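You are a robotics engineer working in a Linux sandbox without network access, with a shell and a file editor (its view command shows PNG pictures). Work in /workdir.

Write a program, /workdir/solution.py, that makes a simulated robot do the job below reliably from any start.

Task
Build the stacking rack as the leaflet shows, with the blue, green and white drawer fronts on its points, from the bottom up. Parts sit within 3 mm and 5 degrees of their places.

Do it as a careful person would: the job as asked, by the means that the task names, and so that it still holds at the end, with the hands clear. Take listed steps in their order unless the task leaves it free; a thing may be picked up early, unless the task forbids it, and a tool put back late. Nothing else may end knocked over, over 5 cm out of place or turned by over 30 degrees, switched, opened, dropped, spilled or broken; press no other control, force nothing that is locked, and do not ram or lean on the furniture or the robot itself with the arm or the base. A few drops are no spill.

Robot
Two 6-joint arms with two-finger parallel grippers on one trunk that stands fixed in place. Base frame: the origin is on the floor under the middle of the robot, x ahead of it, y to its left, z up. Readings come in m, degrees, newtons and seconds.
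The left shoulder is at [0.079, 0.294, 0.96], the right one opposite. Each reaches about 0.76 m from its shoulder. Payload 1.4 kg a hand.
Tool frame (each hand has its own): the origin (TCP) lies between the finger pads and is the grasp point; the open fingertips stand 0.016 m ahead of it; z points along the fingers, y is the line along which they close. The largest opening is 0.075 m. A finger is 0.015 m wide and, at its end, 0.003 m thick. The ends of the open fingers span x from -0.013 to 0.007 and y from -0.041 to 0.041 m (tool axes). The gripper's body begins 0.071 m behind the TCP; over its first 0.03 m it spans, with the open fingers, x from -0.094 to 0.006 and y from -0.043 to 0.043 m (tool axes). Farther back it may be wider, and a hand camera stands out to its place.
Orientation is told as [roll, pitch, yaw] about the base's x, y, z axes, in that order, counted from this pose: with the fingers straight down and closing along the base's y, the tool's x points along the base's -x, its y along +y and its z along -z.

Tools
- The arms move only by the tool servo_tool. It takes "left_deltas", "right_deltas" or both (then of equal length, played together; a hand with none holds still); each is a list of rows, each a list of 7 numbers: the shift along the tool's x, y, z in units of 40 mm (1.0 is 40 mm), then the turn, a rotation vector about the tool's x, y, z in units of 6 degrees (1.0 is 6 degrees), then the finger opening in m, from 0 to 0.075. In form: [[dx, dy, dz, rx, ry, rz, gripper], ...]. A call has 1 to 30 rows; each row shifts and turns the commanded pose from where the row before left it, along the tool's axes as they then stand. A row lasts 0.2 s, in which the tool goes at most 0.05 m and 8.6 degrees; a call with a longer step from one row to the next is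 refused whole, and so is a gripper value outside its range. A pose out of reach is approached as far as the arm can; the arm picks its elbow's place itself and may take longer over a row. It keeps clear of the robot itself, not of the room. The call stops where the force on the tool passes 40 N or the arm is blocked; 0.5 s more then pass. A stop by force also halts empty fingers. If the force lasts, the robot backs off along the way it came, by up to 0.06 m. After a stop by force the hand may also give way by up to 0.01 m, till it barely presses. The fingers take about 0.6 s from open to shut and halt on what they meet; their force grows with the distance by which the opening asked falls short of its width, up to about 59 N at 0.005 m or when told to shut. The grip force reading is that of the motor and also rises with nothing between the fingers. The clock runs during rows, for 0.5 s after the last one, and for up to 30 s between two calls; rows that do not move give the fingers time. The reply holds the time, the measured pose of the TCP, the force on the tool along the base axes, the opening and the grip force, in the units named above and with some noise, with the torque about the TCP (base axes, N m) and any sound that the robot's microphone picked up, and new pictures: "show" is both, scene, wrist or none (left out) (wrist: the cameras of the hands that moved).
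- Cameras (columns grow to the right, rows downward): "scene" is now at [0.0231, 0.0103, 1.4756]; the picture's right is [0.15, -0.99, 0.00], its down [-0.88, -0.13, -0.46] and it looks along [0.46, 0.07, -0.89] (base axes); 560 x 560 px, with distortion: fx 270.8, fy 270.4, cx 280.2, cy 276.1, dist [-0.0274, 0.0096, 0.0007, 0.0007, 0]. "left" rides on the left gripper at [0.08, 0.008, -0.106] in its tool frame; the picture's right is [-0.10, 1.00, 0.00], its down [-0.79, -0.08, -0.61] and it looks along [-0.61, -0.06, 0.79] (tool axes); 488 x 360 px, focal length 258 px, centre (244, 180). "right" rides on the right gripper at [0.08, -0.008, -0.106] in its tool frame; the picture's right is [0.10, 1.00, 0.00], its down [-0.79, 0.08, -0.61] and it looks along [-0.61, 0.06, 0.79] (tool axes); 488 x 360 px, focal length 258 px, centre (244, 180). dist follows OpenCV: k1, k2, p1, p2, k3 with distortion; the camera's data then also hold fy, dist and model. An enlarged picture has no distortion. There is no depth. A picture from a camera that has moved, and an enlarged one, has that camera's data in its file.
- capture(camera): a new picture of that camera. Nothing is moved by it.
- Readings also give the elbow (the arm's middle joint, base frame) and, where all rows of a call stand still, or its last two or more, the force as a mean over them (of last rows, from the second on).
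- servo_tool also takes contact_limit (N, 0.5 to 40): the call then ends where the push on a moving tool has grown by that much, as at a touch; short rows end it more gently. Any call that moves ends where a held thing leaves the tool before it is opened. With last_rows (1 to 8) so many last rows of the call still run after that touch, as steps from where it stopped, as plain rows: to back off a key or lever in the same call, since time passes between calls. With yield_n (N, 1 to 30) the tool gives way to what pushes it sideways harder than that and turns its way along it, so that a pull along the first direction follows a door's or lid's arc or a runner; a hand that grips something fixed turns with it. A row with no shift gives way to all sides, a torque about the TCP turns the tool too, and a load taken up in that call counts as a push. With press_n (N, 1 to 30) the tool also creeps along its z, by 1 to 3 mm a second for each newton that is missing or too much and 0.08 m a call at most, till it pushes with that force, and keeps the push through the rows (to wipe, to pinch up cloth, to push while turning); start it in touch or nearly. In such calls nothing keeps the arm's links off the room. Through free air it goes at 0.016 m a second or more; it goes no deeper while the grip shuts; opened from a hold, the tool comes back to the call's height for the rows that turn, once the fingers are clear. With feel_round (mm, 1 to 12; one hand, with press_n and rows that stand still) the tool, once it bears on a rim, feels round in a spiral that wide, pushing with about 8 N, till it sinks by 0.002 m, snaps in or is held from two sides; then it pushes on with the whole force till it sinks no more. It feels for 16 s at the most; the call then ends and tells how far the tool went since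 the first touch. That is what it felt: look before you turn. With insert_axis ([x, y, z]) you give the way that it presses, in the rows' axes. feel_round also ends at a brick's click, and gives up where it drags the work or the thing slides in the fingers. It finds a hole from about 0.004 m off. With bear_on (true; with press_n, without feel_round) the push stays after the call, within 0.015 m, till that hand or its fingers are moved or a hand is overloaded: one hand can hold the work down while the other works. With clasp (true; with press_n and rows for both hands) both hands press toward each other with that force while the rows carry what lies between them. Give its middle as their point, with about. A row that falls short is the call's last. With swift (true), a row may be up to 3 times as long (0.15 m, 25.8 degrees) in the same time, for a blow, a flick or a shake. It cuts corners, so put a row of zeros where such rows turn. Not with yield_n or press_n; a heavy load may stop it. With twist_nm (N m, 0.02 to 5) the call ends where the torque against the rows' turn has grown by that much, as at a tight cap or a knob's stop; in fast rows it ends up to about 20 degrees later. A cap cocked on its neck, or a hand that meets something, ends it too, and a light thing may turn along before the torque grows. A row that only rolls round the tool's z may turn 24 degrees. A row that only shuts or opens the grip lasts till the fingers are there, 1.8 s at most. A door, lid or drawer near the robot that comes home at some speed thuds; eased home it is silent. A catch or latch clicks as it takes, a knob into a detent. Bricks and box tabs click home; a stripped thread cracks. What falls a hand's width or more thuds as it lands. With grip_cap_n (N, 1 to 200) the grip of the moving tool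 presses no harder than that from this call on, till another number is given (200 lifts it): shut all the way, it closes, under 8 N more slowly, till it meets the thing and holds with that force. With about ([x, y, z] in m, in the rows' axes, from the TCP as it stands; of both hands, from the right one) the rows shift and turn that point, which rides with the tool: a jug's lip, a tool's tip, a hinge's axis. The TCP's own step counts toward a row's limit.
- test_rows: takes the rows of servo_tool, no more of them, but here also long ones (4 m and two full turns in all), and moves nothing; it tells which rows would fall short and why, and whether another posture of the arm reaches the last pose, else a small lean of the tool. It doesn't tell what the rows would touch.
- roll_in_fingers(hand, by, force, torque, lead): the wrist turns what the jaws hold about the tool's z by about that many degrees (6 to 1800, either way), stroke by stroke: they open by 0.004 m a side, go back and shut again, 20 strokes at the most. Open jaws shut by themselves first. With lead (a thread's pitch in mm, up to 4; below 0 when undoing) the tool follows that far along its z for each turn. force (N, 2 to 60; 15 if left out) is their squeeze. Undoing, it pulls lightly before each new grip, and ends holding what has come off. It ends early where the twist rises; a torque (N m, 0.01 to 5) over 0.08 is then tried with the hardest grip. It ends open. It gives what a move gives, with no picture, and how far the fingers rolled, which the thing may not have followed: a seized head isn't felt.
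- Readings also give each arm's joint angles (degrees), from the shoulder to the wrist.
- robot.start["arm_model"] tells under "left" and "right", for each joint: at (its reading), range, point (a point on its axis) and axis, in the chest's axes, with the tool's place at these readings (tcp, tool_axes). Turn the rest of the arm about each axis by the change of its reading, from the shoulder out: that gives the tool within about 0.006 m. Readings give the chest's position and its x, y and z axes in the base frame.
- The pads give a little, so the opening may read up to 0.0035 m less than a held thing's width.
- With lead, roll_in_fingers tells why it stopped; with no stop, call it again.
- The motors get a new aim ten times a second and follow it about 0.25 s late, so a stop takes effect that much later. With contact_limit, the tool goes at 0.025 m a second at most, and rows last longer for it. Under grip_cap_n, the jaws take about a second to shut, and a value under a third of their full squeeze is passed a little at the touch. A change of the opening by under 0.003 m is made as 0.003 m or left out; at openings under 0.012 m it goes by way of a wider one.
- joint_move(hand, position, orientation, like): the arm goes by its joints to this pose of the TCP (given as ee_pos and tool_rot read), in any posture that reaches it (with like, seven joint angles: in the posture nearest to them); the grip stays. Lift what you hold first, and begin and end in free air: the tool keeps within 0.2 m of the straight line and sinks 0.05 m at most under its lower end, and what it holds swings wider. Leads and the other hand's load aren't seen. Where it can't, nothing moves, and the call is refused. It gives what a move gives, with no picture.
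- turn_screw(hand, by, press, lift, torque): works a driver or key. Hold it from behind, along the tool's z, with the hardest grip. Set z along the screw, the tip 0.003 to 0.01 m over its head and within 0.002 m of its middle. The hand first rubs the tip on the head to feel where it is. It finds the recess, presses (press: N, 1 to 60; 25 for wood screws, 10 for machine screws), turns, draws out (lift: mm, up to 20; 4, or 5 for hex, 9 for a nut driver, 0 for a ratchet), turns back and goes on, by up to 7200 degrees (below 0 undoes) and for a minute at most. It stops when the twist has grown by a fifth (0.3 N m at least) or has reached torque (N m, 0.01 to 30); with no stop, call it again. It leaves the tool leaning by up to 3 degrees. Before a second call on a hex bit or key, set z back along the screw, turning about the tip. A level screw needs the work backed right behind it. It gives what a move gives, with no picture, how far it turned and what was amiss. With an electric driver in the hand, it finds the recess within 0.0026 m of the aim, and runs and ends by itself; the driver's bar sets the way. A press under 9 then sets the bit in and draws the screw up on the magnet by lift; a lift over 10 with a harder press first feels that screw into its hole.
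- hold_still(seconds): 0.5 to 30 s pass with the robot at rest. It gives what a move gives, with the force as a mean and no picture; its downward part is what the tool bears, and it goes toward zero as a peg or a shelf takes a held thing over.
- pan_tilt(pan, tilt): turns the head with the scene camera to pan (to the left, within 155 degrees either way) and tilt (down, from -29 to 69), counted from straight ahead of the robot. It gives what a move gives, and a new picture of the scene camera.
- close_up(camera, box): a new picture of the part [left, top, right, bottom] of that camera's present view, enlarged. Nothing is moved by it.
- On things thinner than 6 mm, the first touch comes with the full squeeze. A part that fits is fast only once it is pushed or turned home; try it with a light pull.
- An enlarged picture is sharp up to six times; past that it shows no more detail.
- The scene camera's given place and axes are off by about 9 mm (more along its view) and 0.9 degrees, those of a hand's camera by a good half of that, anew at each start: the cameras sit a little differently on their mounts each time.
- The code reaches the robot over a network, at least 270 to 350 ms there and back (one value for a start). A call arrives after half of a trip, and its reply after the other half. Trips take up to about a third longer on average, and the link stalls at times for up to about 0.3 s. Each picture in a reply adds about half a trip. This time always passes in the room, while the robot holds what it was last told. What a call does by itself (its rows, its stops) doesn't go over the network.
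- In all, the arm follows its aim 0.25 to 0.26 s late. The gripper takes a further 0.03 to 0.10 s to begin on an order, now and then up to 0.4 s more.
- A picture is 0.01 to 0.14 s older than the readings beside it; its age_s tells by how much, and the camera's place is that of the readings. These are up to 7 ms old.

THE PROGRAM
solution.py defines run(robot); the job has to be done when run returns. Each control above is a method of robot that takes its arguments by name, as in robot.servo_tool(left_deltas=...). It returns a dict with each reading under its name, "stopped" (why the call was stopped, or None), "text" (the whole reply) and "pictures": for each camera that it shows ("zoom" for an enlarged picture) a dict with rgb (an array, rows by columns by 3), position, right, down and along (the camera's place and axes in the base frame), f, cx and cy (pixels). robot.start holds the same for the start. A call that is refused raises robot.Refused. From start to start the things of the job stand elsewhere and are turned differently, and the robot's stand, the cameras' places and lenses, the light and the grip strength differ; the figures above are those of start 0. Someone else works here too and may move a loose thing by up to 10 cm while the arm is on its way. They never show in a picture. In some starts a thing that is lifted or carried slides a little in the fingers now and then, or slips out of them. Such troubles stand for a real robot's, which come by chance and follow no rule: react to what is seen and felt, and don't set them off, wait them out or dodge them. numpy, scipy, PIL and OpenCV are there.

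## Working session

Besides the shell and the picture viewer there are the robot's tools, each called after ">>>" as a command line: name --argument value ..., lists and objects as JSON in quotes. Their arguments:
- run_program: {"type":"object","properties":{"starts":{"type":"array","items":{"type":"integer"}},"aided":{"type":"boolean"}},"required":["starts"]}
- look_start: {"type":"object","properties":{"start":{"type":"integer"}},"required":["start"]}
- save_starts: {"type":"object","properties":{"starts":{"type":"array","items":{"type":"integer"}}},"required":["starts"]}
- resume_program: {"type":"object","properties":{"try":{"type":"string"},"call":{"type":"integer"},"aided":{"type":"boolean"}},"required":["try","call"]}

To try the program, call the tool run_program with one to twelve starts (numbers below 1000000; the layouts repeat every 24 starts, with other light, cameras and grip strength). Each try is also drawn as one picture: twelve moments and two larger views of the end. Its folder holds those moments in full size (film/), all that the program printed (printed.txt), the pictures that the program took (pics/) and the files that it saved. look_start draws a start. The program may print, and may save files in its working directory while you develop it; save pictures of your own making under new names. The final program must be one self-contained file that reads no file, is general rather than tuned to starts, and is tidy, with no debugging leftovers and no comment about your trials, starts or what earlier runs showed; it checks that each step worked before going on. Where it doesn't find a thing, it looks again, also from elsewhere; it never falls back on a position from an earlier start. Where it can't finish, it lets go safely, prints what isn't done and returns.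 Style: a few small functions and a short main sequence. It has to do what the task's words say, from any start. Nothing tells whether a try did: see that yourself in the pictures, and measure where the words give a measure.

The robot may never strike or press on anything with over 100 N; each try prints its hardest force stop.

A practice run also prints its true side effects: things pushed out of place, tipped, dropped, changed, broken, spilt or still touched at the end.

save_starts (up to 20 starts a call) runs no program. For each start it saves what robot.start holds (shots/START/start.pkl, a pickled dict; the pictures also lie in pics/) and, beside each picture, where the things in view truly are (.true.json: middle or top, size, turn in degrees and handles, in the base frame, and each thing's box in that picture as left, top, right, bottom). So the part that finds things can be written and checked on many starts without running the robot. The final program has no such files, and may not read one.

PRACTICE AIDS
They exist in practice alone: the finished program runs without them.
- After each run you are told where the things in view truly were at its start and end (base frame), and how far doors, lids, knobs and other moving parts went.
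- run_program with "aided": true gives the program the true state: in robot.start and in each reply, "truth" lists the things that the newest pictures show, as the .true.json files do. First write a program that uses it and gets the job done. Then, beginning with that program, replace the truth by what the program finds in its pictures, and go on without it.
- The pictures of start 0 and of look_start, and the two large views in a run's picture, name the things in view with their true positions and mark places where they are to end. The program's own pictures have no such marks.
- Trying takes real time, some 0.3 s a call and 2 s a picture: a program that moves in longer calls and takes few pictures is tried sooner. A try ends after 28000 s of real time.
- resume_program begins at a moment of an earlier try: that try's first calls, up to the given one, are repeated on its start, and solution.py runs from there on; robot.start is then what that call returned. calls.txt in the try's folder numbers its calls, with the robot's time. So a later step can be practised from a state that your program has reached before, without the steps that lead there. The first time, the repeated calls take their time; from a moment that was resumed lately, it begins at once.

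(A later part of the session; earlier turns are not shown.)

```bash
cd /workdir; cat src/g_arm.py src/h_plan.py
```

```text
# ---------------------------------------------------------------- the arms

STIFFNESS = np.array([80, 80, 80, 10, 10, 10.0])            # N m a radian
SHAKE = np.outer([0.8, -0.62, 0.46, -0.32, 0.2, -0.1, 0], [1, 0, 0, 0, 1, 1]) * DEG  # frees joints from friction
LEANS = np.arange(-40, 20) * DEG
STRAIGHT = 15 * DEG                                         # with a straighter elbow the arm is unsteady
CRUISE = 0.11                                               # over the table; clears a standing post
DETOURS = [(up, back) for up in (0, 0.03, 0.06, 0.1, 0.15, 0.21) for back in (0, 0.06, 0.14)]
WEIGHTS = {'front': 2.6, 'post': 0.6, 'rail': 0.25, 'tie': 0.3, 'base': 0.0}  # N


def ball_row(a, b, radius):
    """Balls that fill the space between two centres (mm)."""
    count = 1 + int(np.ceil(norm(np.subtract(b, a)) / (1.4 * radius)))
    return np.c_[np.linspace(a, b, count), np.full(count, radius)] * MM


FINGER = np.concatenate([ball_row((6.5 - r, r, z), (back + r, r, z), r) for z, back, r in (
    (14.3, -6.5, 1.7), (10.5, -10, 2.2), (5.5, -14, 2.9), (-1, -19, 3.7), (-9, -26, 4.9), (-19, -36, 6.5),
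    (-32, -52, 9.5), (-50, -92, 14))])
HAND = np.concatenate([*(ball_row((-6, y, -77), (-85, y, -77), 14) for y in (-33, -11, 11, 33)),
                       ball_row((-44, 0, -110), (-44, 0, -175), 30), ball_row((-85, -15, -97), (-85, 15, -97), 15),
                       ball_row((-5, 0, -122), (65, 0, -122), 9), ball_row((86, -8, -122), (86, 8, -122), 15)])
LINKS = {2: ball_row((0, 0, 0), (0, 0, 252), 38),
         3: np.r_[ball_row((-45, 0, 74), (-80, 0, 74), 32), ball_row((-45, 0, 30), (-45, 0, 30), 35)]}


def place_balls(poses, balls):
    centres = apply(poses, balls[:, :3])
    return np.concatenate([centres, np.broadcast_to(balls[:, 3:], centres.shape[:-1] + (1,))], -1)


def hand_balls(opening):
    finger = FINGER + [0, opening / 2, 0, 0]
    return np.r_[finger, finger * [1, -1, 1, 1], HAND]


class Arm:
    """One arm: where its tool truly is, and how to bring it somewhere.

    Joint angles are those of the readings; poses are true ones.
    """

    def __init__(self, robot, world, side):
        self.robot, self.world, self.side, self.held, self.grips = robot, world, side, None, None
        belief, start = world.belief, robot.start
        self.linkage = Linkage(start['arm_model'][side], np.array(start['chest position']))
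        self.root = Frame(belief, None, np.eye(4), spread(2, 2, 2, 0.1, 0.1, 0.1))
        self.offset, self.drift = Angles(belief, np.eye(6) * (2.5 * DEG) ** 2), Angles(belief, DRIFT)
        self.aim = self.reading(start)
        self.q, self.width = self.linkage.inverse(self.aim), start[side + '_grip_width']
        self.opening, self.lag = self.width, np.zeros(6)
        mount = invert(self.aim) @ camera_pose(start['pictures'][side])
        self.camera = Frame(belief, self, mount, spread(4, 4, 5, 0.7, 0.7, 0.7))
        self.home = np.array([90 if side == 'left' else -90, 0, 80, 80, 0, 0]) * DEG

    def reading(self, reply):
        pose = shift(*reply[self.side + '_ee_pos'])
        pose[:3, :3] = Rotation.from_euler('xyz', reply[self.side + '_tool_rot'], degrees=True).as_matrix()
        return pose @ turn(1, np.pi)

    def true(self, q):
        return q + self.offset.value + self.drift.value

    def pose(self, q=None):
        return self.root.pose() @ self.linkage.forward(self.true(self.q if q is None else q))

    def level_axes(self):
        """Ahead, aside and up for the hand, as columns."""
        aside = unit(self.pose()[:3, 1] * (X + Y))
        return np.c_[np.cross(aside, Z), aside, Z]

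    def jacobian(self):
        out, screws = self.root.jacobian(), self.linkage.screws(self.true(self.q))
        out[:, self.offset.slot] = out[:, self.drift.slot] = adjoint(self.root.pose()) @ screws
        return out

    def joints(self, poses):
        return self.linkage.inverse(invert(self.root.pose()) @ poses) - self.true(0)

    def room(self, q):
        """The angle that is left to the nearest joint limit, or to a nearly straight elbow."""
        straight = np.minimum(q, self.true(q))[..., 2] - self.linkage.bend - STRAIGHT
        return np.minimum(np.minimum(q - self.linkage.low, self.linkage.high - q).min(-1), straight)

    def allowed(self, q):
        """The nearest joint angles that may be asked for."""
        lack = np.maximum(self.linkage.bend + STRAIGHT - DEG - q[..., 2:3], 0)
        return np.clip(q + lack * [0, -0.5, 1, -0.5, 0, 0], self.linkage.low + 1.5 * DEG, self.linkage.high - 1.5 * DEG)

    def nearest(self, poses):
        """Joint angles for poses in free air; to reach them, the tool leans about its TCP as little as will do."""
        x, y, z = np.moveaxis(poses[..., None, :3, 3], -1, 0)
        pivots = shift(x, y, z) @ turn(2, np.arctan2(y - self.linkage.hub[1], x - self.linkage.hub[0]))
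        q = self.joints(pivots @ turn(1, LEANS) @ invert(pivots) @ poses[..., None, :, :])
        best = (np.abs(LEANS) + 8 * np.maximum(4 * DEG - self.room(q), 0)).argmin(-1)
        return self.allowed(np.take_along_axis(q, best[..., None, None], -2)[..., 0, :])

    def balls(self, q, opening, load=NO_BALLS):
        """The space that the arm takes up, with a load that is given in the tool's axes."""
        frames = [self.root.pose() @ frame for frame in self.linkage.frames(self.true(q))]
        return np.concatenate([place_balls(frames[-1], np.r_[hand_balls(opening), load]),
                               *(place_balls(frames[link], balls) for link, balls in LINKS.items())], -2)

    def space(self, q, opening):
        """The arm's balls, each with a margin that grows with its distance from the fingers."""
        balls = self.balls(q, opening)
        far = norm(balls[..., :3] - self.pose(q)[..., None, :3, 3])
        balls[..., 3] += np.clip(0.06 * far - 2 * MM, 0, 0.012)
        return balls

    def droop(self, q):
        """How far the held part's weight bends each joint."""
        if not self.held:
            return np.zeros(6)
        force, centre = WEIGHTS[self.held.kind] * Z, (self.pose(q) @ self.held.local)[:3, 3]
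        return self.linkage.screws(self.true(q)).T @ np.r_[force, np.cross(centre, force)] / STIFFNESS

    def lead(self, q):
        """Where to aim so that the tool, with its lag and load, comes to rest at those joint angles."""
        pose = self.linkage.forward(self.allowed(q) + self.droop(q))
        pose = upright(pose) @ from_step(self.lag) @ invert(upright(pose)) @ pose
        return self.linkage.forward(self.allowed(self.linkage.inverse(pose)))

    def learn(self, goal, share, most):
        """Adds a share of the tool's miss to the lag, up to the most in shift and in turn."""
        miss = np.r_[(goal - self.pose())[:3, 3], to_step(goal @ invert(self.pose()))[3:]]
        self.lag = np.clip(self.lag + share * miss, -np.repeat(most, 3), np.repeat(most, 3))

    def drive(self, path, opening=None, rest=1, show=False):
        """Follows joint angles row by row. Gives the reply."""
        if any(self.room(q) < -30 * DEG for q in path):
            raise Trouble(f'the way leads out of the {self.side} arm\'s reach')
        self.opening = np.clip(self.opening if opening is None else opening, 0, 0.075)
        rows = []
        for aim in map(self.lead, path):
            while norm(to_step(invert(self.aim) @ aim)) > 1e-6:
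                step = to_step(invert(self.aim) @ aim)
                step /= np.ceil(max(norm(step[:3]) / 0.048, norm(step[3:]) / (8.3 * DEG)))
                rows.append([*(step[:3] / 0.04), *(step[3:] / (6 * DEG)), self.opening])
                self.aim = self.aim @ from_step(step)
        rows += [[0, 0, 0, 0, 0, 0, self.opening]] * max(rest, not rows)
        for first in range(0, len(rows), 30):
            deltas = {self.side + '_deltas': np.array(rows[first:first + 30], float).tolist()}
            reply = self.robot.servo_tool(**deltas, show='wrist' if show and first + 30 >= len(rows) else 'none')
            self.sense(reply)
            if reply['stopped'] or 'out of reach' in reply['text']:
                self.regain(reply)
                raise Trouble(f"the {self.side} arm fell short: {reply['stopped'] or 'out of reach'}")
        self.world.brush(place_balls(self.pose(), hand_balls(self.width)))
        return reply

    def sense(self, reply):
        q = self.linkage.inverse(self.reading(reply))
        keep = np.exp(-np.abs(q - self.q).max() / (30 * DEG) - 0.01)
        self.drift.value *= keep
        self.world.belief.loosen(self.drift, (1 - keep ** 2) * DRIFT, keep)
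        self.q, self.width = q, reply[self.side + '_grip_width']

    def regain(self, reply):
        """After a stop the robot's aim is unknown, so it is set to where the tool stands."""
        self.aim = self.reading(reply)
        with contextlib.suppress(self.robot.Refused):
            self.sense(self.robot.joint_move(hand=self.side, position=reply[self.side + '_ee_pos'],
                                             orientation=reply[self.side + '_tool_rot'],
                                             like=reply[self.side + '_joint angles']))

    def sweep(self, a, b, step=0.035):
        """Joint angles that lead evenly from one posture to another."""
        poses = self.linkage.forward(np.linspace(a, b, 6))
        steps = np.array([to_step(invert(one) @ other) for one, other in zip(poses, poses[1:])])
        count = int(np.ceil(5 * max(norm(steps[:, :3]).max(), 0.3 * norm(steps[:, 3:]).max(), 1e-6) / step))
        return np.linspace(a, b, count + 1)[1:]

    def route(self, goal, opening):
        """A path to the goal's joint angles that keeps clear of everything."""
        solids, load = self.world.solids(self.held), NO_BALLS
        if self.held:
            load = apply(self.held.local, self.held.shape.edges[::3, :3])
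            load = np.c_[load, np.full(len(load), MM)]
        ends = self.pose(np.array([self.q, goal]))[:, :3, 3]

        @functools.cache
        def tightest(a, b):
            path = self.sweep(a, b, 0.015)
            away = norm(self.pose(path)[:, None, :3, 3] - ends).min(1)
            gaps = self.world.clearance(self.balls(path, opening, load), solids).min(1)
            return gaps[gaps < 0.35 * away - 2 * MM].min(initial=np.inf)

        def stations(q):
            out = turn(2, q[0])[:3, 0]
            moves = np.array([up * Z - back * out for up, back in DETOURS])
            found = np.r_[[q], self.nearest(shift(*moves[1:].T) @ self.pose(q))]
            balls = self.balls(found, opening, load)
            low = np.maximum(self.world.table.pose()[2, 3] + CRUISE - (balls[..., 2] - balls[..., 3]).min(1), 0)
            brink = np.maximum(0.08 - self.world.inland[cells(self.pose(found)[:, :3, 3])], 0) * bool(self.held)
            return zip(norm(moves) + 5 * low * (norm(ends[0, :2] - ends[1, :2]) > 0.06) + 2 * brink, found)

        pairs = sorted(itertools.product(stations(self.q), stations(goal)), key=lambda pair: pair[0][0] + pair[1][0])
        for gap, ((_, a), (_, b)) in itertools.product((0.022, 0.01, 0.003, -0.003), pairs):
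            if all(tightest(tuple(one), tuple(other)) > gap for one, other in ((self.q, a), (b, goal), (a, b))):
                return np.concatenate([self.sweep(self.q, a), self.sweep(a, b), self.sweep(b, goal)])
        raise Trouble(f'the {self.side} arm has no clear path')

    def travel(self, goal, opening=None):
        self.drive(self.route(goal, max(self.width, opening or 0)), opening)

    def hover(self, goal, learning):
        """Comes down on the goal from just above it, and learns by how much the tool lags."""
        down = self.allowed(self.joints(shift(z=np.linspace(8 * MM, 0, len(SHAKE))) @ goal))
        reply = self.drive(np.r_[self.sweep(self.q, down[0], 0.025), down + SHAKE], show=True)
        self.learn(goal, learning, (15 * MM, 3 * DEG))
        return reply

    def plumb(self, goal, start, end, step, show=False, up=Z):
        """Moves straight between two heights over the goal, and at the end no longer bears what it holds."""
        heights = np.linspace(start, end, 2 + int(abs(end - start) / step))[1:]
        path = self.joints(shift(*np.outer(up, heights)) @ goal)
        return self.drive(np.r_[path, path[-1] - np.outer([0.5, 1], self.droop(path[-1]))], show=show)

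    def rise(self, height, up=Z):
        """Goes straight up, slowly at first, as far as the joints allow."""
        heights = np.r_[3, 6, 10, 15, 21, 28, np.arange(40, 200, 15)] * MM
        self.drive(self.nearest(shift(*np.outer(up, heights[heights <= height + MM])) @ self.pose()))

    def grip(self, opening):
        self.drive([], opening, rest=3)

    def picture(self):
        """A reply with a picture that is taken once the arm is at rest."""
        return self.drive([], show=True)

    def fingers(self):
        """The balls of the hand that can be in its camera's view."""
        return place_balls(self.pose(), hand_balls(self.width)[:2 * len(FINGER) + 24])

    def view(self, reply):
        return View(reply['pictures'][self.side], self.camera)

    def look(self, reply, doubts=(), limit=0.5):
        """Brings the world up to date with the hand camera's picture in the reply."""
        return self.world.observe(self.view(reply), self.fingers(), doubts, limit)


# ---------------------------------------------------------------- grips

GAPE = 14 * MM      # how much wider than a part the fingers open
TIGHT = 2.5         # the cost of a grip that may well fail
ASIDE = 4.0         # the cost of having to put a part aside; an easy grip costs about 0.3
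RELAY = 5.5         # the cost of laying a part down and taking it anew


class Grips:
    """Ways to hold a kind of part, as tool poses in its axes.

    A grip may come in askew, from its entry pose; the jaws then swing the part square.
    A blind grip will not do for seating the part, since the camera would not see the pins.
    Grips for a fallen part go in and out along the fingers. They come with rests: pairs of a pose in which
    the part can be let go, and the one into which it then drops.
    """

    def __init__(self, kind, symmetry, rows, rests=None):
        self.shape, self.turns = SHAPES[kind], turn(2, np.arange(symmetry) * 2 * np.pi / symmetry)
        self.rests = rests
        own = Solids([(self.shape, np.eye(4))])
        clear = [row for row in rows if (own.distance(apply(row[0], HAND[:, :3]), 0.05) > HAND[:, 3] + 5 * MM).all()]
        self.poses, self.swings, self.widths, self.spans, self.costs, self.blind = map(np.array, zip(*clear or rows))
        self.entries = self.swings[:, -1] @ self.poses


def grip_row(x, y, floor, heading, pitch, width, cost=0.0, by_tip=False, skew=0, back=0, blind=False):
    """A grip at (x, y) with the fingertips at the floor's height, or drawn back from there along the fingers.

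    With by_tip the fingertips are at (x, y), and not the TCP.
    """
    tool = turn(1, np.pi - pitch * DEG)
    tips = apply(tool, np.array([[6.5, 0, 16], [-5, 0, 16], [0, 0, 16]]))
    lead = by_tip * tips[0 if pitch > 15 else 2, 0]
    pose = shift(x * MM, y * MM, (floor - tips[:, 2].min()) * MM) @ turn(2, heading * DEG) @ shift(-lead * MM) @ tool
    swing = shift(x * MM) @ turn(2, np.linspace(0, skew, 4) * DEG) @ shift(-x * MM)
    span = width / np.cos(skew * DEG) + 30 * abs(np.tan(skew * DEG))
    cost += 0.6 * ((pitch - 15) / 40) ** 2 + abs(skew) / 30
    return pose @ shift(z=-back * MM), swing, width * MM, span * MM, cost, blind


def fallen_rows(rest, places, floor, width, cost, skews=(0,)):
    """Grips from above, from either end, on a part that lies tipped over. The cost depends on the lean along it."""
    rows = [grip_row(x, 0, floor, heading, pitch, width, cost(pitch if heading else -pitch) + (x / 70) ** 2, True, skew)
            for x in places for heading in (0, 180) for pitch in (-42, -32, -15, 0, 15, 30, 42, 54)
            for skew in skews if pitch > 20 or not skew]
    return [(invert(rest) @ pose, invert(rest) @ swing @ rest, *others) for pose, swing, *others in rows]


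PITCHES = (-40, -25, -10, 0, 10, 18, 26, 34, 42, 48, 54)
GRIPS = {
    'base': Grips('base', 2, [grip_row(x, y, 24, heading, pitch, 10) for x, y in PINS[:2]
                              for heading in range(0, 360, 20) for pitch in (0, 15, 30, 42, 50)]),
    'rail': Grips('rail', 2, [*(grip_row(x, 0, 3, 0, pitch, 26, (x / 50) ** 2, True)
                                for x in (-68, -45, -20, 0, 20, 45) for pitch in PITCHES),
                              *(grip_row(x, 0, 3, 0, pitch, 26, (x / 50) ** 2, True, skew)
                                for x in (-58, -30, 0) for pitch in PITCHES[5:-1] for skew in (-35, -20, 20, 35))]),
    'tie': Grips('tie', 2, [grip_row(x, 0, 6.5, 0, pitch, 25, ((x + 32) / 25) ** 2 + (pitch / 45) ** 2, True,
                                     blind=x > -20 or pitch < 10)
                            for x in (-70, -45, -32, -12, 12) for pitch in PITCHES]),
    'post': Grips('post', 24, [*(grip_row(0, 0, 35, 0, pitch, 22) for pitch in PITCHES),
                               *(grip_row(0, 0, 35, 0, pitch, 22, 1.5, back=11) for pitch in (-42, -36, 54, 60))]),
    'front': Grips('front', 2, [grip_row(0, 0, 22, heading, pitch, 22,
                                         abs(np.cos(heading * DEG)) ** 0.5 * (pitch / 32) ** 2)
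                                for heading in range(0, 180, 15) for pitch in PITCHES[2:]]),
}
RAKES = Grips('tie', 2, [grip_row(-72, 0, 3, 0, pitch, 25, 0, True) for pitch in PITCHES[5:]])
PRESSES = Grips('tie', 2, [grip_row(x, 0, 12, heading, pitch, 0, abs(x) / 30, True)
                           for x in (0, -20) for heading in range(0, 180, 30) for pitch in PITCHES[3:-1]])
# A rail or tie is righted by taking it by its faces and letting it go tilted so far that it drops on its bottom.
FALLEN = {
    'rail': Grips('rail', 2, [*fallen_rows(TIPPED['rail'][0], (-60, 0, 60), 16, 12, lambda _: 0),
                              *fallen_rows(TIPPED['rail'][2], (-60, 0, 60), 4, 27, lambda _: RELAY),
                              *fallen_rows(TIPPED['rail'][4], (-60, 0, 60), 13, 26, lambda _: RELAY)],
                  [(tipped(0, 45, 6, 13.5), np.eye(4)), *((tipped(0, angle, 6, height), TIPPED['rail'][2])
                                                        for angle, height in ((138.5, 13), (165, 16)))]),
    'tie': Grips('tie', 2, fallen_rows(TIPPED['tie'][0], (-70, -35, 0, 35, 70), 15.5, 12, lambda _: 0),
                 [(tipped(0, 45, 6, 13), np.eye(4))]),
    'post': Grips('post', 24, [*fallen_rows(TIPPED['post'][0], (-22, 20), 3.5, 22, lambda lean: RELAY * (lean < 30)),
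                               *fallen_rows(TIPPED['post'][0], (0,), 3.5, 22, lambda lean: RELAY * (lean < 30),
                                            skews=(-40, 0, 40)),
                               *fallen_rows(TIPPED['post'][0], (48,), 5, 10, lambda lean: RELAY)],
                  [(rest, rest) for rest in (np.eye(4), TIPPED['post'][0])]),
}


def grips_for(part):
    return FALLEN[part.kind] if part.tipped() and part.kind in FALLEN else GRIPS[part.kind]


class Scene:
    """What has to be kept clear of: fixed things, and parts that can be put aside at a cost."""

    def __init__(self, world, fixed, movable=()):
        self.world, self.placed, self.fixed = world, fixed, Solids(fixed)
        self.movable = {part: Solids([part.placed()]) for part in movable}

    def gaps(self, balls):
        return {part: solids.distance(balls[..., :3], 0.07) - balls[..., 3] for part, solids in self.movable.items()}

    def blockers(self, balls):
        return [part for part, gaps in self.gaps(balls).items() if gaps.min() <= 0]

    def arm_cost(self, balls):
        """A cost for each set of balls that grows as things come near; infinite if a fixed thing is in the way."""
        def nearness(gaps):
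            cost = 12 * (balls[..., 3] * np.clip(1 - gaps / (16 * MM), 0, 1) ** 3).sum(-1)
            return np.where(gaps.min(-1) > 0, np.minimum(cost, ASIDE - 1), np.inf)

        return (nearness(self.world.clearance(balls, self.fixed))
                + sum(np.minimum(nearness(gaps), ASIDE) for gaps in self.gaps(balls).values()))

    def ground_cost(self, balls):
        """The same for a part that slides over the table."""
        edge = np.minimum(self.world.inland[cells(balls)], self.world.leeway[cells(balls)])
        free = (np.minimum(edge, self.fixed.distance(balls[..., :3], 0.07)) > balls[..., 3]).all(-1)
        return np.where(free, 0, np.inf) + sum(ASIDE * (gaps.min(-1) <= 0) for gaps in self.gaps(balls).values())


def ground(shape, poses, margin):
    """Balls that cover the ground under a run of poses."""
    balls = place_balls(poses, shape.ground + [0, 0, 0, margin])
    return balls.reshape(balls.shape[:-3] + (-1, 4))


def posture_cost(arm, tools, rise):
    """Joint angles for the tool poses, and a cost that grows near the limits, there or the rise higher."""
    q = arm.joints(tools)
    room = np.minimum(arm.room(q), arm.room(arm.joints(shift(z=rise) @ tools)) + 2 * DEG)
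    return q, np.where(room > 4 * DEG, 2 * np.exp(-np.abs(room) / (6 * DEG)), np.inf)


def grip_costs(arms, grips, pose, scene=None, taking=False, useful=None, rise=0.02, gape=GAPE):
    """How awkward each arm, turn of the part and grip is at the pose; infinite where it can't be."""
    poses = pose[..., None, :, :] @ grips.turns
    costs = np.full(pose.shape[:-2] + (len(arms), len(grips.turns), len(grips.poses)), np.inf)
    for i, arm in enumerate(arms):
        chosen = np.flatnonzero(np.isfinite(grips.costs if useful is None else useful[i]))
        tools = poses[..., None, :, :] @ (grips.entries if taking else grips.poses)[chosen]
        q, cost = posture_cost(arm, tools, rise)
        openings = (grips.spans if taking else grips.widths)[chosen] + gape
        for opening in np.unique(openings) if scene else ():
            these = np.isfinite(cost) & (openings == opening)
            if these.any():
                cost[these] += scene.arm_cost(arm.space(q[these], opening))
        costs[..., i, :, :][..., chosen] = cost + taking * grips.costs[chosen]
    askew = grips.spans > grips.widths
    if scene and taking and askew.any():
        swung = poses[:, None, None] @ grips.swings[askew, 1:]
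        costs[..., askew] += scene.ground_cost(ground(grips.shape, swung, 5 * MM))
    return costs


def cheapest(costs):
    return np.unravel_index(np.argmin(costs), costs.shape)


# ---------------------------------------------------------------- the leaflet

class Descent:
    """How a part is lowered onto a seat (mm).

    It is lined up above the seat to within a tolerance, let go at the drop's height after a push beyond it,
    and has arrived if it is lower than a limit and nearer than the slack. Threading has two heights: the aim
    at which the part bears lightly on its pins, and the one under which they have entered.
    """

    def __init__(self, above, tolerance, push, limit, slack=9.0, drop=0, sight=30, gape=GAPE,
                 pinned=False, threading=()):
        self.above, self.tolerance, self.push, self.limit = above * MM, tolerance * MM, push * MM, limit * MM
        self.slack, self.drop, self.gape, self.pinned = slack * MM, drop * MM, gape, pinned
        self.rise, self.sight = self.above - self.drop + 8 * MM, self.above + sight * MM
        self.threading = [height * MM for height in threading]


DESCENTS = {'rail': Descent(34, 1.4, 2.5, 22, pinned=True, threading=(19, 24.5)),
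            'tie': Descent(22, 1.2, 2, 11.7, 6, drop=13, sight=10, gape=-5 * MM, pinned=True, threading=(10.5, 11.7)),
            'post': Descent(22, 1.4, 2.5, 10, pinned=True),
            'front': Descent(7, 1.3, 2, 4, 2), 'covered': Descent(7, 1.3, 2, 4, 2, sight=8),
            'table': Descent(18, 4, 4, 8, 14), 'hook': Descent(12, 2, 2.5, 4.5)}


class Step:
    """One part's seat in the base's axes, and the part that is in it."""

    def __init__(self, name, x, y, z, heading=0):
        self.name, self.kind = name, name.split()[-1]
        self.seat, self.descent = shift(x * MM, y * MM, z * MM) @ turn(2, heading * DEG), DESCENTS[self.kind]
        self.part, self.tries, self.presses = None, 0, 0

    def done(self):
        return bool(self.part and self.part.step is self)

    def offset(self):
        """How far its part is off the seat; a front's turn counts, too."""
        pose = invert(self.seat) @ self.part.local
        return max(norm(pose[:3, 3]), 0.035 * abs(pose[1, 0]) * (self.kind == 'front'))


def leaflet():
    """The steps in the leaflet's order, in groups whose own order is free.

    A front is also in the two groups after it, since the work on those may shift it.
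    """
    groups, below = [], []
    for name, z in zip(FRONTS, (20, 94, 168)):
        front = Step(name, 0, 0, z + 22)
        groups += [[*below, *(Step('rail', x, 0, z, 90) for x in (-85, 85))], [front],
                   [front, *(Step('post', x, y, z + 12) for x, y in PINS)]]
        below = [front]
    groups[-1][1:] = [Step('tie', 0, y, 180) for y in (-64, 64)]
    return groups


# ---------------------------------------------------------------- plans

class Hold:
    """One arm and one grip: the cheapest in a table of costs by arm, turn of the part and grip."""

    def __init__(self, arms, grips, costs):
        self.side, twist, self.row = cheapest(costs)
        self.arm, self.grips, self.cost = arms[self.side], grips, costs.min()
        self.turn, self.width, self.span = grips.turns[twist], grips.widths[self.row], grips.spans[self.row]
        self.pose, self.entry = self.turn @ grips.poses[self.row], self.turn @ grips.entries[self.row]

    def only(self, costs):
        """The table with nothing left in it but this arm and grip."""
        kept = np.full_like(costs, np.inf)
        kept[self.side, :, self.row] = costs[self.side, :, self.row]
        return kept

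    def space(self, poses, gape=GAPE):
        """What the arm takes up when it holds the part at the poses."""
        return self.arm.space(self.arm.joints(poses @ self.pose), self.width + gape).reshape(-1, 4)

    def entry_space(self, pose):
        """What the arm and the swinging part take up as the part is gripped."""
        swing = ground(self.grips.shape, pose @ self.turn @ self.grips.swings[self.row, 1:], 5 * MM)
        return np.r_[self.arm.space(self.arm.joints(pose @ self.entry), self.span + GAPE),
                     swing if self.span > self.width else NO_BALLS]


# A way to rake a rail. With a use, the tie first has to be laid so that it can be taken for that.
Pull = collections.namedtuple('Pull', 'cost rail point heading way tie hold space use', defaults=[None] * 8)


def free_spots(world, shape, rest, solids, avoid, random):
    """Poses on the table that are clear of the solids and of the balls to avoid, and the gap around each."""
    x, y, heading = random.uniform((0.2, -0.7, 0), (0.7, 0.95, 2 * np.pi), (int(3000 * len(shape.ground) ** 0.7), 3)).T
    spots = world.table.pose() @ shift(x, y) @ turn(2, heading) @ rest
    balls = place_balls(spots, shape.ground)
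    edge = np.minimum(world.inland[cells(balls)], world.leeway[cells(balls)]) - 10 * MM
    gaps = (np.minimum(edge, solids.distance(balls[..., :3], 0.07)) - balls[..., 3]).min(1)
    top = world.table.pose()[2, 3] + shape.edges[:, 2].max()
    for ball in avoid[avoid[:, 2] - avoid[:, 3] < top + 10 * MM]:
        near = np.flatnonzero((gaps > 0) & (norm(spots[:, :2, 3] - ball[:2]) < 0.2))
        across = np.maximum(norm(balls[near, :, :2] - ball[:2]) - balls[near, :, 3], 0).min(1)
        gaps[near] = np.minimum(gaps[near], np.hypot(across, max(ball[2] - top, 0)) - ball[3] + 4 * MM)
    kept = np.flatnonzero(gaps > 12 * MM)[:500]
    return spots[kept], gaps[kept]


def trail(pose, point, ways, slowness):
    """Poses through which a part swings into line as it is pulled along each way by one of its points."""
    ways = ways[..., None, :] * np.linspace(0, 1, 9)[:, None]
    first = bearing(-pose[:3, :2] @ point) - bearing(-ways[..., -1:, :])
    lag = np.tan(first / 2)
    angles = 2 * (np.arctan(lag * np.exp(-norm(ways) / slowness)) - np.arctan(lag))
    return shift(ways[..., 0], ways[..., 1]) @ pose @ shift(*point) @ turn(2, angles) @ shift(*-point)


def hook_pose(rail, point, heading):
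    """A tie's pose, sloping down along the heading, with its far hole on the rail's point."""
    return upright(rail @ shift(*point, 16 * MM)) @ turn(2, heading) @ turn(1, 10 * DEG) @ shift(-85 * MM)
```

```bash
cd /workdir; cat src/b_shapes.py src/c_filter.py src/e_world.py; cat dev/hooks.py; cat dev/ed.py
```

```text
# ---------------------------------------------------------------- the parts' shapes (mm)
# An edge is sampled in rows of: point, tangent, the normals of its two faces, and a radius that
# is not zero only where it is the outline of a round surface, whose place depends on the view.
# A solid is a row of: centre, half sizes, and the radius that rounds it as seen from above.

def edge_line(a, b, normal_a=0 * Z, normal_b=0 * Z):
    count = max(2, int(norm(np.subtract(b, a)) / 4))
    points = np.linspace(a, b, count + 2)[1:-1]
    return np.c_[points * MM, np.tile(np.r_[unit(np.subtract(b, a)), normal_a, normal_b, 0], (count, 1))]


def rounded(edges, radius):
    """The outlines of the surfaces that lie at the radius around the edges."""
    return [edge + side * radius * MM * np.eye(13)[12] for edge in edges for side in (-1, 1)]


def frustum_edges(foot, top):
    """The edges between two four-cornered outlines that run anticlockwise."""
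    foot, top = np.array(foot, float), np.array(top, float)
    sides = unit(np.cross(np.roll(foot, -1, 0) - foot, top - foot))
    return [edge for i in range(4) for edge in (edge_line(foot[i - 1], foot[i], -Z, sides[i - 1]),
                                                edge_line(top[i - 1], top[i], Z, sides[i - 1]),
                                                edge_line(foot[i], top[i], sides[i - 1], sides[i]))]


def slab_edges(length, width, height, inset=0.0):
    corners = np.array([[1, 1, 0], [-1, 1, 0], [-1, -1, 0], [1, -1, 0]]) * [length / 2 - inset, width / 2 - inset, 0]
    return frustum_edges(corners + inset * Z, corners + (height - inset) * Z)


def ring_edge(x, y, z, radius, slope_a, slope_b):
    """A circle between two faces; a slope is the angle of a face's normal above the horizon."""
    angles = np.linspace(0, 2 * np.pi, int(8 + 1.6 * radius), endpoint=False)
    out = np.c_[np.cos(angles), np.sin(angles), 0 * angles]
    normals = [out * np.cos(slope * DEG) + Z * np.sin(slope * DEG) for slope in (slope_a, slope_b)]
    return np.c_[(out * radius + [x, y, z]) * MM, np.cross(Z, out), normals[0], normals[1], 0 * angles]


def barrel_edges(x, y, low, high, radius):
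    return rounded([edge_line((x, y, low), (x, y, high))], radius)


def pin_edges(x, y, low, high):
    return [*barrel_edges(x, y, low, high - 2, 5), ring_edge(x, y, high - 1.7, 5, 0, 45),
            ring_edge(x, y, high, 3.3, 90, 90)]


def point_edges(x):
    corners = np.array([X, Y, -X, -Y])
    return frustum_edges(8.1 * corners + [x, 0, 12], 1.7 * corners + [x, 0, 22])


def hole_edges(x):
    return [ring_edge(x, 0, 12, 5.4, 90, 90), ring_edge(x, 0, 0, 5.4, -90, -90)]


def slab(length, width, height):
    return [0, 0, height / 2, length / 2, width / 2, height / 2, 0]


def rod(x, y, low, high, radius):
    return [x, y, (low + high) / 2, 0, 0, (high - low) / 2, radius]


class Shape:
    """The solids and edges of a kind of part, and balls that cover its body."""

    def __init__(self, solids, edges):
        self.solids, self.edges = np.array(solids) * MM, np.concatenate(edges)
        half = self.solids[0, 3:5] + self.solids[0, 6]
        counts = np.ceil(half / (15 * MM)).astype(int)
        x, y = (np.linspace(-1, 1, 2 * n + 1)[1::2] * size for n, size in zip(counts, half))
        z = np.arange(6 * MM, 2 * self.solids[0, 5], 26 * MM)
        self.ground = np.array([[*centre, (half / counts).max()] for centre in itertools.product(x, y, z)])


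def tipped(axis, angle, middle, height):
    """The pose of a part that has tipped over about the axis, with its middle at that height."""
    return shift(z=height * MM) @ turn(axis, angle * DEG) @ shift(z=-middle * MM)


PINS = [(x, y) for x in (-85, 85) for y in (-64, 64)]
POINTS = (-28.5, 28.5)
SHAPES = {
    'base': Shape([slab(230, 176, 20), *(rod(x, y, 20, 48, 5) for x, y in PINS)],
                  [*rounded(slab_edges(230, 176, 20, 2), 2),
                   *(edge for x, y in PINS for edge in pin_edges(x, y, 20, 48))]),
    'rail': Shape([slab(158, 26, 12), *(rod(x, 0, 12, 22, 5) for x in POINTS)],
                  [*slab_edges(158, 26, 12), *hole_edges(-64), *hole_edges(64),
                   *(edge for x in POINTS for edge in point_edges(x))]),
    'tie': Shape([slab(200, 25, 12)], [*slab_edges(200, 25, 12), *hole_edges(-85), *hole_edges(85)]),
    'post': Shape([rod(0, 0, 0, 62, 11), rod(0, 0, 62, 90, 5)],
                  [*barrel_edges(0, 0, 0, 62, 11), ring_edge(0, 0, 0, 11, -90, 0), ring_edge(0, 0, 19, 11, 0, 0),
                   ring_edge(0, 0, 62, 11, 0, 90), *pin_edges(0, 0, 62, 90)]),
    'front': Shape([slab(240, 90, 18), rod(0, 0, 18, 42, 11)],
                   [*rounded(slab_edges(240, 90, 18, 2), 2), *rounded([ring_edge(0, 0, 38.2, 7.9, 0, 90)], 3),
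                    *barrel_edges(0, 0, 29, 39, 10.9), ring_edge(0, 0, 18, 8, 0, 0)]),
}
TIPPED = {'rail': [tipped(0, angle, 6, height)
                   for angle, height in ((90, 13), (-90, 13), (138.5, 13), (-138.5, 13), (180, 16))],
          'tie': [tipped(0, 90, 6, 12.5)], 'post': [tipped(1, angle, 31, 11) for angle in (90, -90)]}


# ---------------------------------------------------------------- what is known, and how well

class Belief:
    """The shared covariance of all unknowns; each unknown owns six numbers of it."""

    def __init__(self):
        self.cov = np.zeros((0, 0))
        self.unknowns = []

    def add(self, unknown, cov):
        unknown.belief, unknown.slot = self, slice(len(self.cov), len(self.cov) + 6)
        self.unknowns.append(unknown)
        self.cov = np.pad(self.cov, (0, 6))
        self.loosen(unknown, cov)

    def loosen(self, unknown, cov, keep=1.0):
        """Keeps a share of what was known of the unknown, and adds doubt."""
        self.cov[unknown.slot] *= keep
        self.cov[:, unknown.slot] *= keep
        self.cov[unknown.slot, unknown.slot] += cov

    def fuse(self, jacobian, information, pull):
        cross = self.cov @ jacobian.T
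        gain = cross @ np.linalg.inv(np.eye(6) + information @ jacobian @ cross)
        self.cov -= gain @ information @ cross.T
        self.cov = (self.cov + self.cov.T) / 2
        for unknown in self.unknowns:
            unknown.correct(gain[unknown.slot] @ pull)


class Angles:
    """Six unknown joint errors."""

    def __init__(self, belief, cov):
        self.value = np.zeros(6)
        belief.add(self, cov)

    def correct(self, step):
        self.value = self.value + step


class Frame:
    """An unknown pose, given in its parent's axes."""

    def __init__(self, belief, parent, local, cov):
        self.parent, self.local = parent, local
        belief.add(self, cov)

    def correct(self, step):
        if step.any():
            self.local = self.local @ from_step(step)

    def pose(self):
        return self.parent.pose() @ self.local if self.parent else self.local

    def jacobian(self):
        """How the unknowns move this frame."""
        out = self.parent.jacobian() if self.parent else np.zeros((6, len(self.belief.cov)))
        out[:, self.slot] += adjoint(self.pose())
        return out

    def carry(self, cov, axes):
        """A covariance that is given at another pose, in this frame's own terms."""
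        move = adjoint(invert(self.pose()) @ axes)
        return move @ cov @ move.T

    def attach(self, parent, pose, cov, axes):
        self.parent, self.local = parent, invert(parent.pose()) @ pose
        self.belief.loosen(self, self.carry(cov, axes), keep=0.0)


class Part(Frame):
    """A part of the rack. It is loose, held by an arm, or fitted on the base for a step.

    The parent of a loose part is the table only if it lies flat on that; else it is the base.
    """

    def __init__(self, table, name):
        super().__init__(table.belief, table, np.eye(4), np.zeros((6, 6)))
        self.name, self.kind = name, name.split()[-1]
        self.shape = SHAPES[self.kind]
        self.found, self.step, self.misses, self.laid = False, None, 0, False

    def placed(self):
        return self.shape, self.pose()

    def planned(self):
        """The same, but a fitted part counts as right in its seat; the fingers can nudge it that far."""
        return self.shape, self.parent.pose() @ self.step.seat if self.step else self.pose()

    def ends(self, pose):
        return apply(pose, np.outer([-0.8, 0.8], X) * self.shape.solids[0, 3])

    def tipped(self):
        return bool(self.pose()[2, 2] < 0.5)

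    def lost(self):
        return not self.step and (self.misses > 1 or not self.found)

    def slides(self):
        """Whether it lies on something with no pin or finger to hold it."""
        return type(self.parent) in (Frame, Part) and (self.kind == 'front' or not self.step)

    def doubt(self, cov):
        """A covariance that is given in upright axes, in the part's own terms."""
        return self.carry(cov, upright(self.pose()))


class Solids:
    """The solids of some shapes, at their poses."""

    def __init__(self, placed):
        rows = [(pose, row) for shape, pose in placed for row in shape.solids]
        self.poses = np.array([pose @ shift(*row[:3]) for pose, row in rows]).reshape(-1, 4, 4)
        self.sizes = np.array([row[3:] for _, row in rows]).reshape(-1, 4)

    def distance(self, points, limit):
        """Signed distance from each point to the nearest solid, up to the limit."""
        flat = points.reshape(-1, 3)
        best = np.full(len(flat), limit)
        for pose, size in zip(self.poses, self.sizes):
            reach = np.abs(pose[:3, :3]) @ (size[:3] + size[3] * (X + Y)) + limit
            near = np.flatnonzero(np.abs(flat[:, 2] - pose[2, 3]) < reach[2])
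            near = near[(np.abs(flat[near, :2] - pose[:2, 3]) < reach[:2]).all(1)]
            if len(near):
                x, y, z = (np.abs((flat[near] - pose[:3, 3]) @ pose[:3, :3]) - size[:3]).T
                best[near] = np.minimum(best[near], corner_distance(corner_distance(x, y) - size[3], z))
        return best.reshape(points.shape[:-1])

    def hide(self, eye, points):
        """Which points lie behind a solid, as seen from the eye."""
        hidden = np.zeros(len(points), bool)
        for pose, size in zip(self.poses, self.sizes):
            start, rays = (eye - pose[:3, 3]) @ pose[:3, :3], (points - eye) @ pose[:3, :3] + 1e-12
            half = size[:3] + size[3] * (X + Y) - 0.8 * MM
            a, b = (-half - start) / rays, (half - start) / rays
            enter, leave = np.minimum(a, b).max(1).clip(0), np.maximum(a, b).min(1).clip(None, 1)
            hit = enter < leave
            if size[3] and hit.any():
                nearest = np.clip(-(rays[:, :2] @ start[:2]) / norm(rays[:, :2]) ** 2, enter, leave)
                hit &= norm(start[:2] + nearest[:, None] * rays[:, :2]) < half[0]
            hidden |= hit
        return hidden


def corner_distance(a, b):
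    return np.hypot(np.maximum(a, 0), np.maximum(b, 0)) + np.minimum(np.maximum(a, b), 0)


# ---------------------------------------------------------------- the table and what is on it

FRONTS = ['blue front', 'green front', 'white front']
STOCK = ['base', *FRONTS, *['tie'] * 2, *['rail'] * 6, *['post'] * 8]
NO_BALLS = np.zeros((0, 4))
BRUSHED = spread(1.8, 1.8, 0, 0, 0, 0.8)
DRIFT = np.diag((np.array([0.15, 0.15, 0.2, 0.25, 0.25, 0.25]) * DEG) ** 2)     # of the joints' errors with posture
SHOULDERS = np.array([[0.06, -0.3, 0.96], [0.06, 0.3, 0.96]])
CELL = 3 * MM
GRID = np.stack(np.meshgrid(np.arange(0.12, 0.98, CELL), np.arange(-0.75, 1.1, CELL), indexing='ij'), -1)


def cells(points):
    """Index of the grid cells under the points."""
    index = np.round((points[..., :2] - GRID[0, 0]) / CELL).astype(int)
    return tuple(np.moveaxis(np.clip(index, 0, np.array(GRID.shape[:2]) - 1), -1, 0))


class World:
    """The parts, and the work of keeping their poses in step with the pictures."""

    def __init__(self):
        self.belief = Belief()
        self.table = Frame(self.belief, None, shift(z=0.74), spread(0, 0, 10, 0, 0, 0))
        self.parts = [Part(self.table, name) for name in STOCK]
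        self.base = self.parts[0]
        self.inland = self.leeway = np.ones(GRID.shape[:2], np.float32)
        self.vacant = []

    def known(self, *but):
        return [part for part in self.parts if part.found and part not in but]

    def missing(self):
        return [part for part in self.parts if not part.found]

    def loose(self, *but):
        return [part for part in self.known(self.base, *but) if not part.step]

    def plate(self):
        """The rack's topmost plate: the base, or a front on it."""
        fronts = [part for part in self.known() if part.kind == 'front' and part.parent is self.base]
        return max((part for part in fronts if norm(part.local[:2, 3]) < 0.02),
                   key=lambda part: part.local[2, 3], default=self.base)

    def covered(self, part):
        """Whether it is a front on the rack with a rail above it, so that it can be lifted only a little."""
        x, y, z = (invert(self.base.pose()) @ part.pose())[:3, 3]
        rails = [other.step.seat[2, 3] for other in self.known() if other.kind == 'rail' and other.step]
        return part.kind == 'front' and np.hypot(x, y) < 0.06 and z + 0.03 < max(rails, default=0)

    def levels(self):
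        """Heights at which a fallen part may lie: the table's, and the rack's three topmost."""
        tops = {round(part.step.seat[2, 3] + 2 * part.shape.solids[0, 5], 3) for part in self.known() if part.step}
        return [0.0, *sorted({20 * MM, *tops})[-3:]]

    def levelled(self, pose):
        """The pose, laid flat on the table."""
        return self.table.pose() @ shift(*pose[:2, 3]) @ turn(2, bearing(pose[:, 0]))

    def mirage(self, pose):
        """Whether a part has been looked for there in vain, again and again."""
        return sum(norm((pose - place)[:2, 3]) < 0.015 for place in self.vacant) > 2

    def solids(self, *but):
        return Solids(part.placed() for part in self.known(*but))

    def clearance(self, balls, solids):
        """The gap around each ball: to the table, the solids, tall strange things and the robot's own body."""
        centres, radii = balls[..., :3], balls[..., 3]
        height = centres[..., 2] - self.table.pose()[2, 3]
        strange = np.hypot(self.leeway[cells(centres)] - 8 * MM, np.maximum(height - 0.35, 0))
        body = norm(centres - np.clip(centres, *SHOULDERS)) - 0.105
        return np.min([height, strange, body, solids.distance(centres, 0.07)], 0) - radii

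    def brush(self, balls):
        """Allows for a small shift of each part that the balls may have touched."""
        for part in filter(Part.slides, self.known(self.base)):
            if (Solids([part.placed()]).distance(balls[:, :3], 0.07) - balls[:, 3]).min() < 1.5 * MM:
                self.belief.loosen(part, part.doubt(BRUSHED))

    def relation(self, view, part):
        """Jacobian and covariance of the part's pose as the camera sees it."""
        jacobian = adjoint(invert(part.pose())) @ (part.jacobian() - view.camera.jacobian())
        return jacobian, jacobian @ self.belief.cov @ jacobian.T

    def register(self, view, outlines, unknown, doubt):
        """Aligns the given parts roughly, as one body. If that goes badly, the unknown may be off by the doubt."""
        if sum(len(points) for points, _ in outlines.values()) < 40:
            return
        middle = shift(*np.mean([part.pose()[:3, 3] for part in outlines], 0))
        drawn, gram, jacobian = [], 0, 0
        for part, (points, tangents) in outlines.items():
            move = invert(middle) @ part.pose()
            drawn.append(np.c_[apply(move, points), tangents @ move[:3, :3].T])
            slopes = view.linearise(middle, *np.hsplit(drawn[-1], 2))[2].reshape(-1, 6)
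            gram = gram + slopes.T @ slopes
            jacobian = jacobian + slopes.T @ slopes @ adjoint(move) @ self.relation(view, part)[0]
        drawn, jacobian = np.concatenate(drawn), np.linalg.lstsq(gram, jacobian, rcond=1e-8)[0]
        outline, cov = (middle, *np.hsplit(drawn[::1 + len(drawn) // 400], 2)), jacobian @ self.belief.cov @ jacobian.T
        share, step = view.fit(*outline, cov, cov)[:2]
        if share < 0.8 and doubt.any():
            cov = cov + jacobian[:, unknown.slot] @ doubt @ jacobian[:, unknown.slot].T
            wide = view.fit(*outline, cov, cov)
            if wide[0] > max(share + 0.05, 0.55):
                self.belief.loosen(unknown, doubt)
                share, step = wide[:2]
        if share > 0.45:
            self.belief.fuse(jacobian, gram / len(drawn), gram / len(drawn) @ step)

    def align(self, view, part, outline, doubt=None):
        """Fits one part; if that goes badly, it is sought as far off as the doubt. Gives the share that matched."""
        jacobian, cov = self.relation(view, part)
        share, _, information, pull = view.fit(part.pose(), *outline, cov, cov)
        if doubt is None and part.slides() and part is not self.base and len(outline[0]) >= 40:
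            doubt = part.doubt(3 * BRUSHED)
        if doubt is not None and share < 0.88:
            wide = view.fit(part.pose(), *outline, cov + doubt, cov + doubt)
            if wide[0] > max(share + 0.08, 0.55):
                self.belief.loosen(part, doubt)
                share, _, information, pull = wide
        if share > 0.4:
            self.belief.fuse(jacobian, information, pull)
        return share

    def observe(self, view, balls=NO_BALLS, doubts=(), limit=0.5):
        """Updates everything from one picture. Gives the matched share of each part in sight."""
        def outlines(parts):
            solids = self.solids()
            drawn = {part: view.outline(*part.placed(), solids, balls) for part in parts}
            return {part: outline for part, outline in drawn.items() if len(outline[0]) >= 14}

        near = [part for part in self.known() if norm((part.pose() - view.camera.pose())[:3, 3]) < limit]
        resting = outlines(part for part in near if part.parent in (self.table, self.base))
        rack = {part: outline for part, outline in resting.items() if part is self.base or not part.slides()}
        arm = view.camera.parent
        self.register(view, resting, *(arm.drift, 8 * DRIFT) if arm else (view.camera, 0 * DRIFT))
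        self.register(view, rack, self.base, 3 * BRUSHED)
        seen = outlines(near)
        order = sorted(seen, key=lambda part: (part in doubts, -len(seen[part][0])))
        shares = {part: self.align(view, part, seen[part], dict(doubts).get(part)) for part in order}
        for part, share in shares.items():
            part.misses = 0 if share > 0.45 else part.misses + (share < 0.3 and len(seen[part][0]) >= 40)
        return shares


# ======================= development hooks
import pickle as _pk, time as _tm, os as _os, traceback as _tb
np.set_printoptions(precision=2, suppress=True, linewidth=200)
_LOG = open('dev.log', 'w') if not globals().get('REPLAY') else None
def log(*a):
    print('[%d]' % Rec.n, *a, file=_LOG, flush=True)
class Rec:
    n = 0; seen = {}
    def __init__(s, robot):
        s._r = robot; s.start = robot.start; s.Refused = robot.Refused; s.truth = robot.start.get('truth')
        s._f = open('calls.pkl', 'wb') if not globals().get('REPLAY') else None
        s._save('start', {}, robot.start); Rec.me = s
    def _save(s, name, k, r):
        if s._f:
            r = dict(r)
            if 'pictures' in r: r['pictures'] = {c: {a: b for a, b in p.items() if a != 'rgb'} for c, p in r['pictures'].items()}
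            _pk.dump((name, k, r), s._f); s._f.flush()
    def __getattr__(s, name):
        def f(**k):
            r = getattr(s._r, name)(**k); Rec.n += 1; s._save(name, k, r); s.last = r
            if r.get('truth'):
                s.truth = r['truth']
                for o in s.truth: Rec.seen[o['name'].split()[0 if 'front' in o['name'] else -1]] = o.get('centre')
            if r.get('stopped') or 'sound' in r.get('text', ''): log('STOP/SOUND', r.get('stopped'), [l for l in r['text'].split('\n') if 'sound' in l])
            return r
        return f
_observe = World.observe
def observe(self, view, balls=NO_BALLS, doubts=(), limit=0.5):
    before = view.camera.pose(); held = [p for p in self.known() if isinstance(p.parent, Arm)]; hb = [p.local for p in held]
    out = _observe(self, view, balls, doubts, limit); d = to_step(invert(before) @ view.camera.pose())
    log('  see cam%.1fmm/%.2f' % (norm(d[:3]) / MM, norm(d[3:]) / DEG), ' '.join('%s%s:%.2f' % ('*' * (p in doubts), tag(p), s) for p, s in out.items()),
        *['inhand %s' % (to_step(invert(b) @ p.local) / [MM, MM, MM, DEG, DEG, DEG]).round(1) for p, b in zip(held, hb)])
    if globals().get('ON_VIEW'): ON_VIEW(self, view, balls, out)
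    return out
World.observe = observe
def tag(p): return p.name[:2] + str(p.slot.start // 6 - 1)
class _P(_pk.Pickler):
    def persistent_id(s, o):
        if isinstance(o, type) and globals().get(o.__name__) is o: return o.__name__
        if isinstance(o, Rec): return 'ROBOT'
class _U(_pk.Unpickler):
    def persistent_load(s, i): return getattr(Rec, 'me', None) if i == 'ROBOT' else globals()[i]
def snapshot(job):
    if not globals().get('REPLAY'):
        _os.makedirs('snap', exist_ok=True)
        with open('snap/%04d.pkl' % (Rec.n + Rec.base), 'wb') as f: _P(f).dump(job)
def restore(path):
    with open(path, 'rb') as f: return _U(f).load()
Rec.base = 0
def sub(f,a,b,n=1):
    import glob
    p=glob.glob(f'/workdir/src/{f}_*.py')[0]; s=open(p).read()
    assert s.count(a)>=1,(f,a[:60]); assert n==0 or s.count(a)==n,(f,s.count(a),a[:60]); open(p,'w').write(s.replace(a,b))
def swap(f,start,end,new):
    """replaces from the start marker up to (not including) the end marker; end None = end of file"""
    import glob
    p=glob.glob(f'/workdir/src/{f}_*.py')[0]; s=open(p).read(); i=s.index(start); j=len(s) if end is None else s.index(end,i+1)
    open(p,'w').write(s[:i]+new+s[j:])
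```

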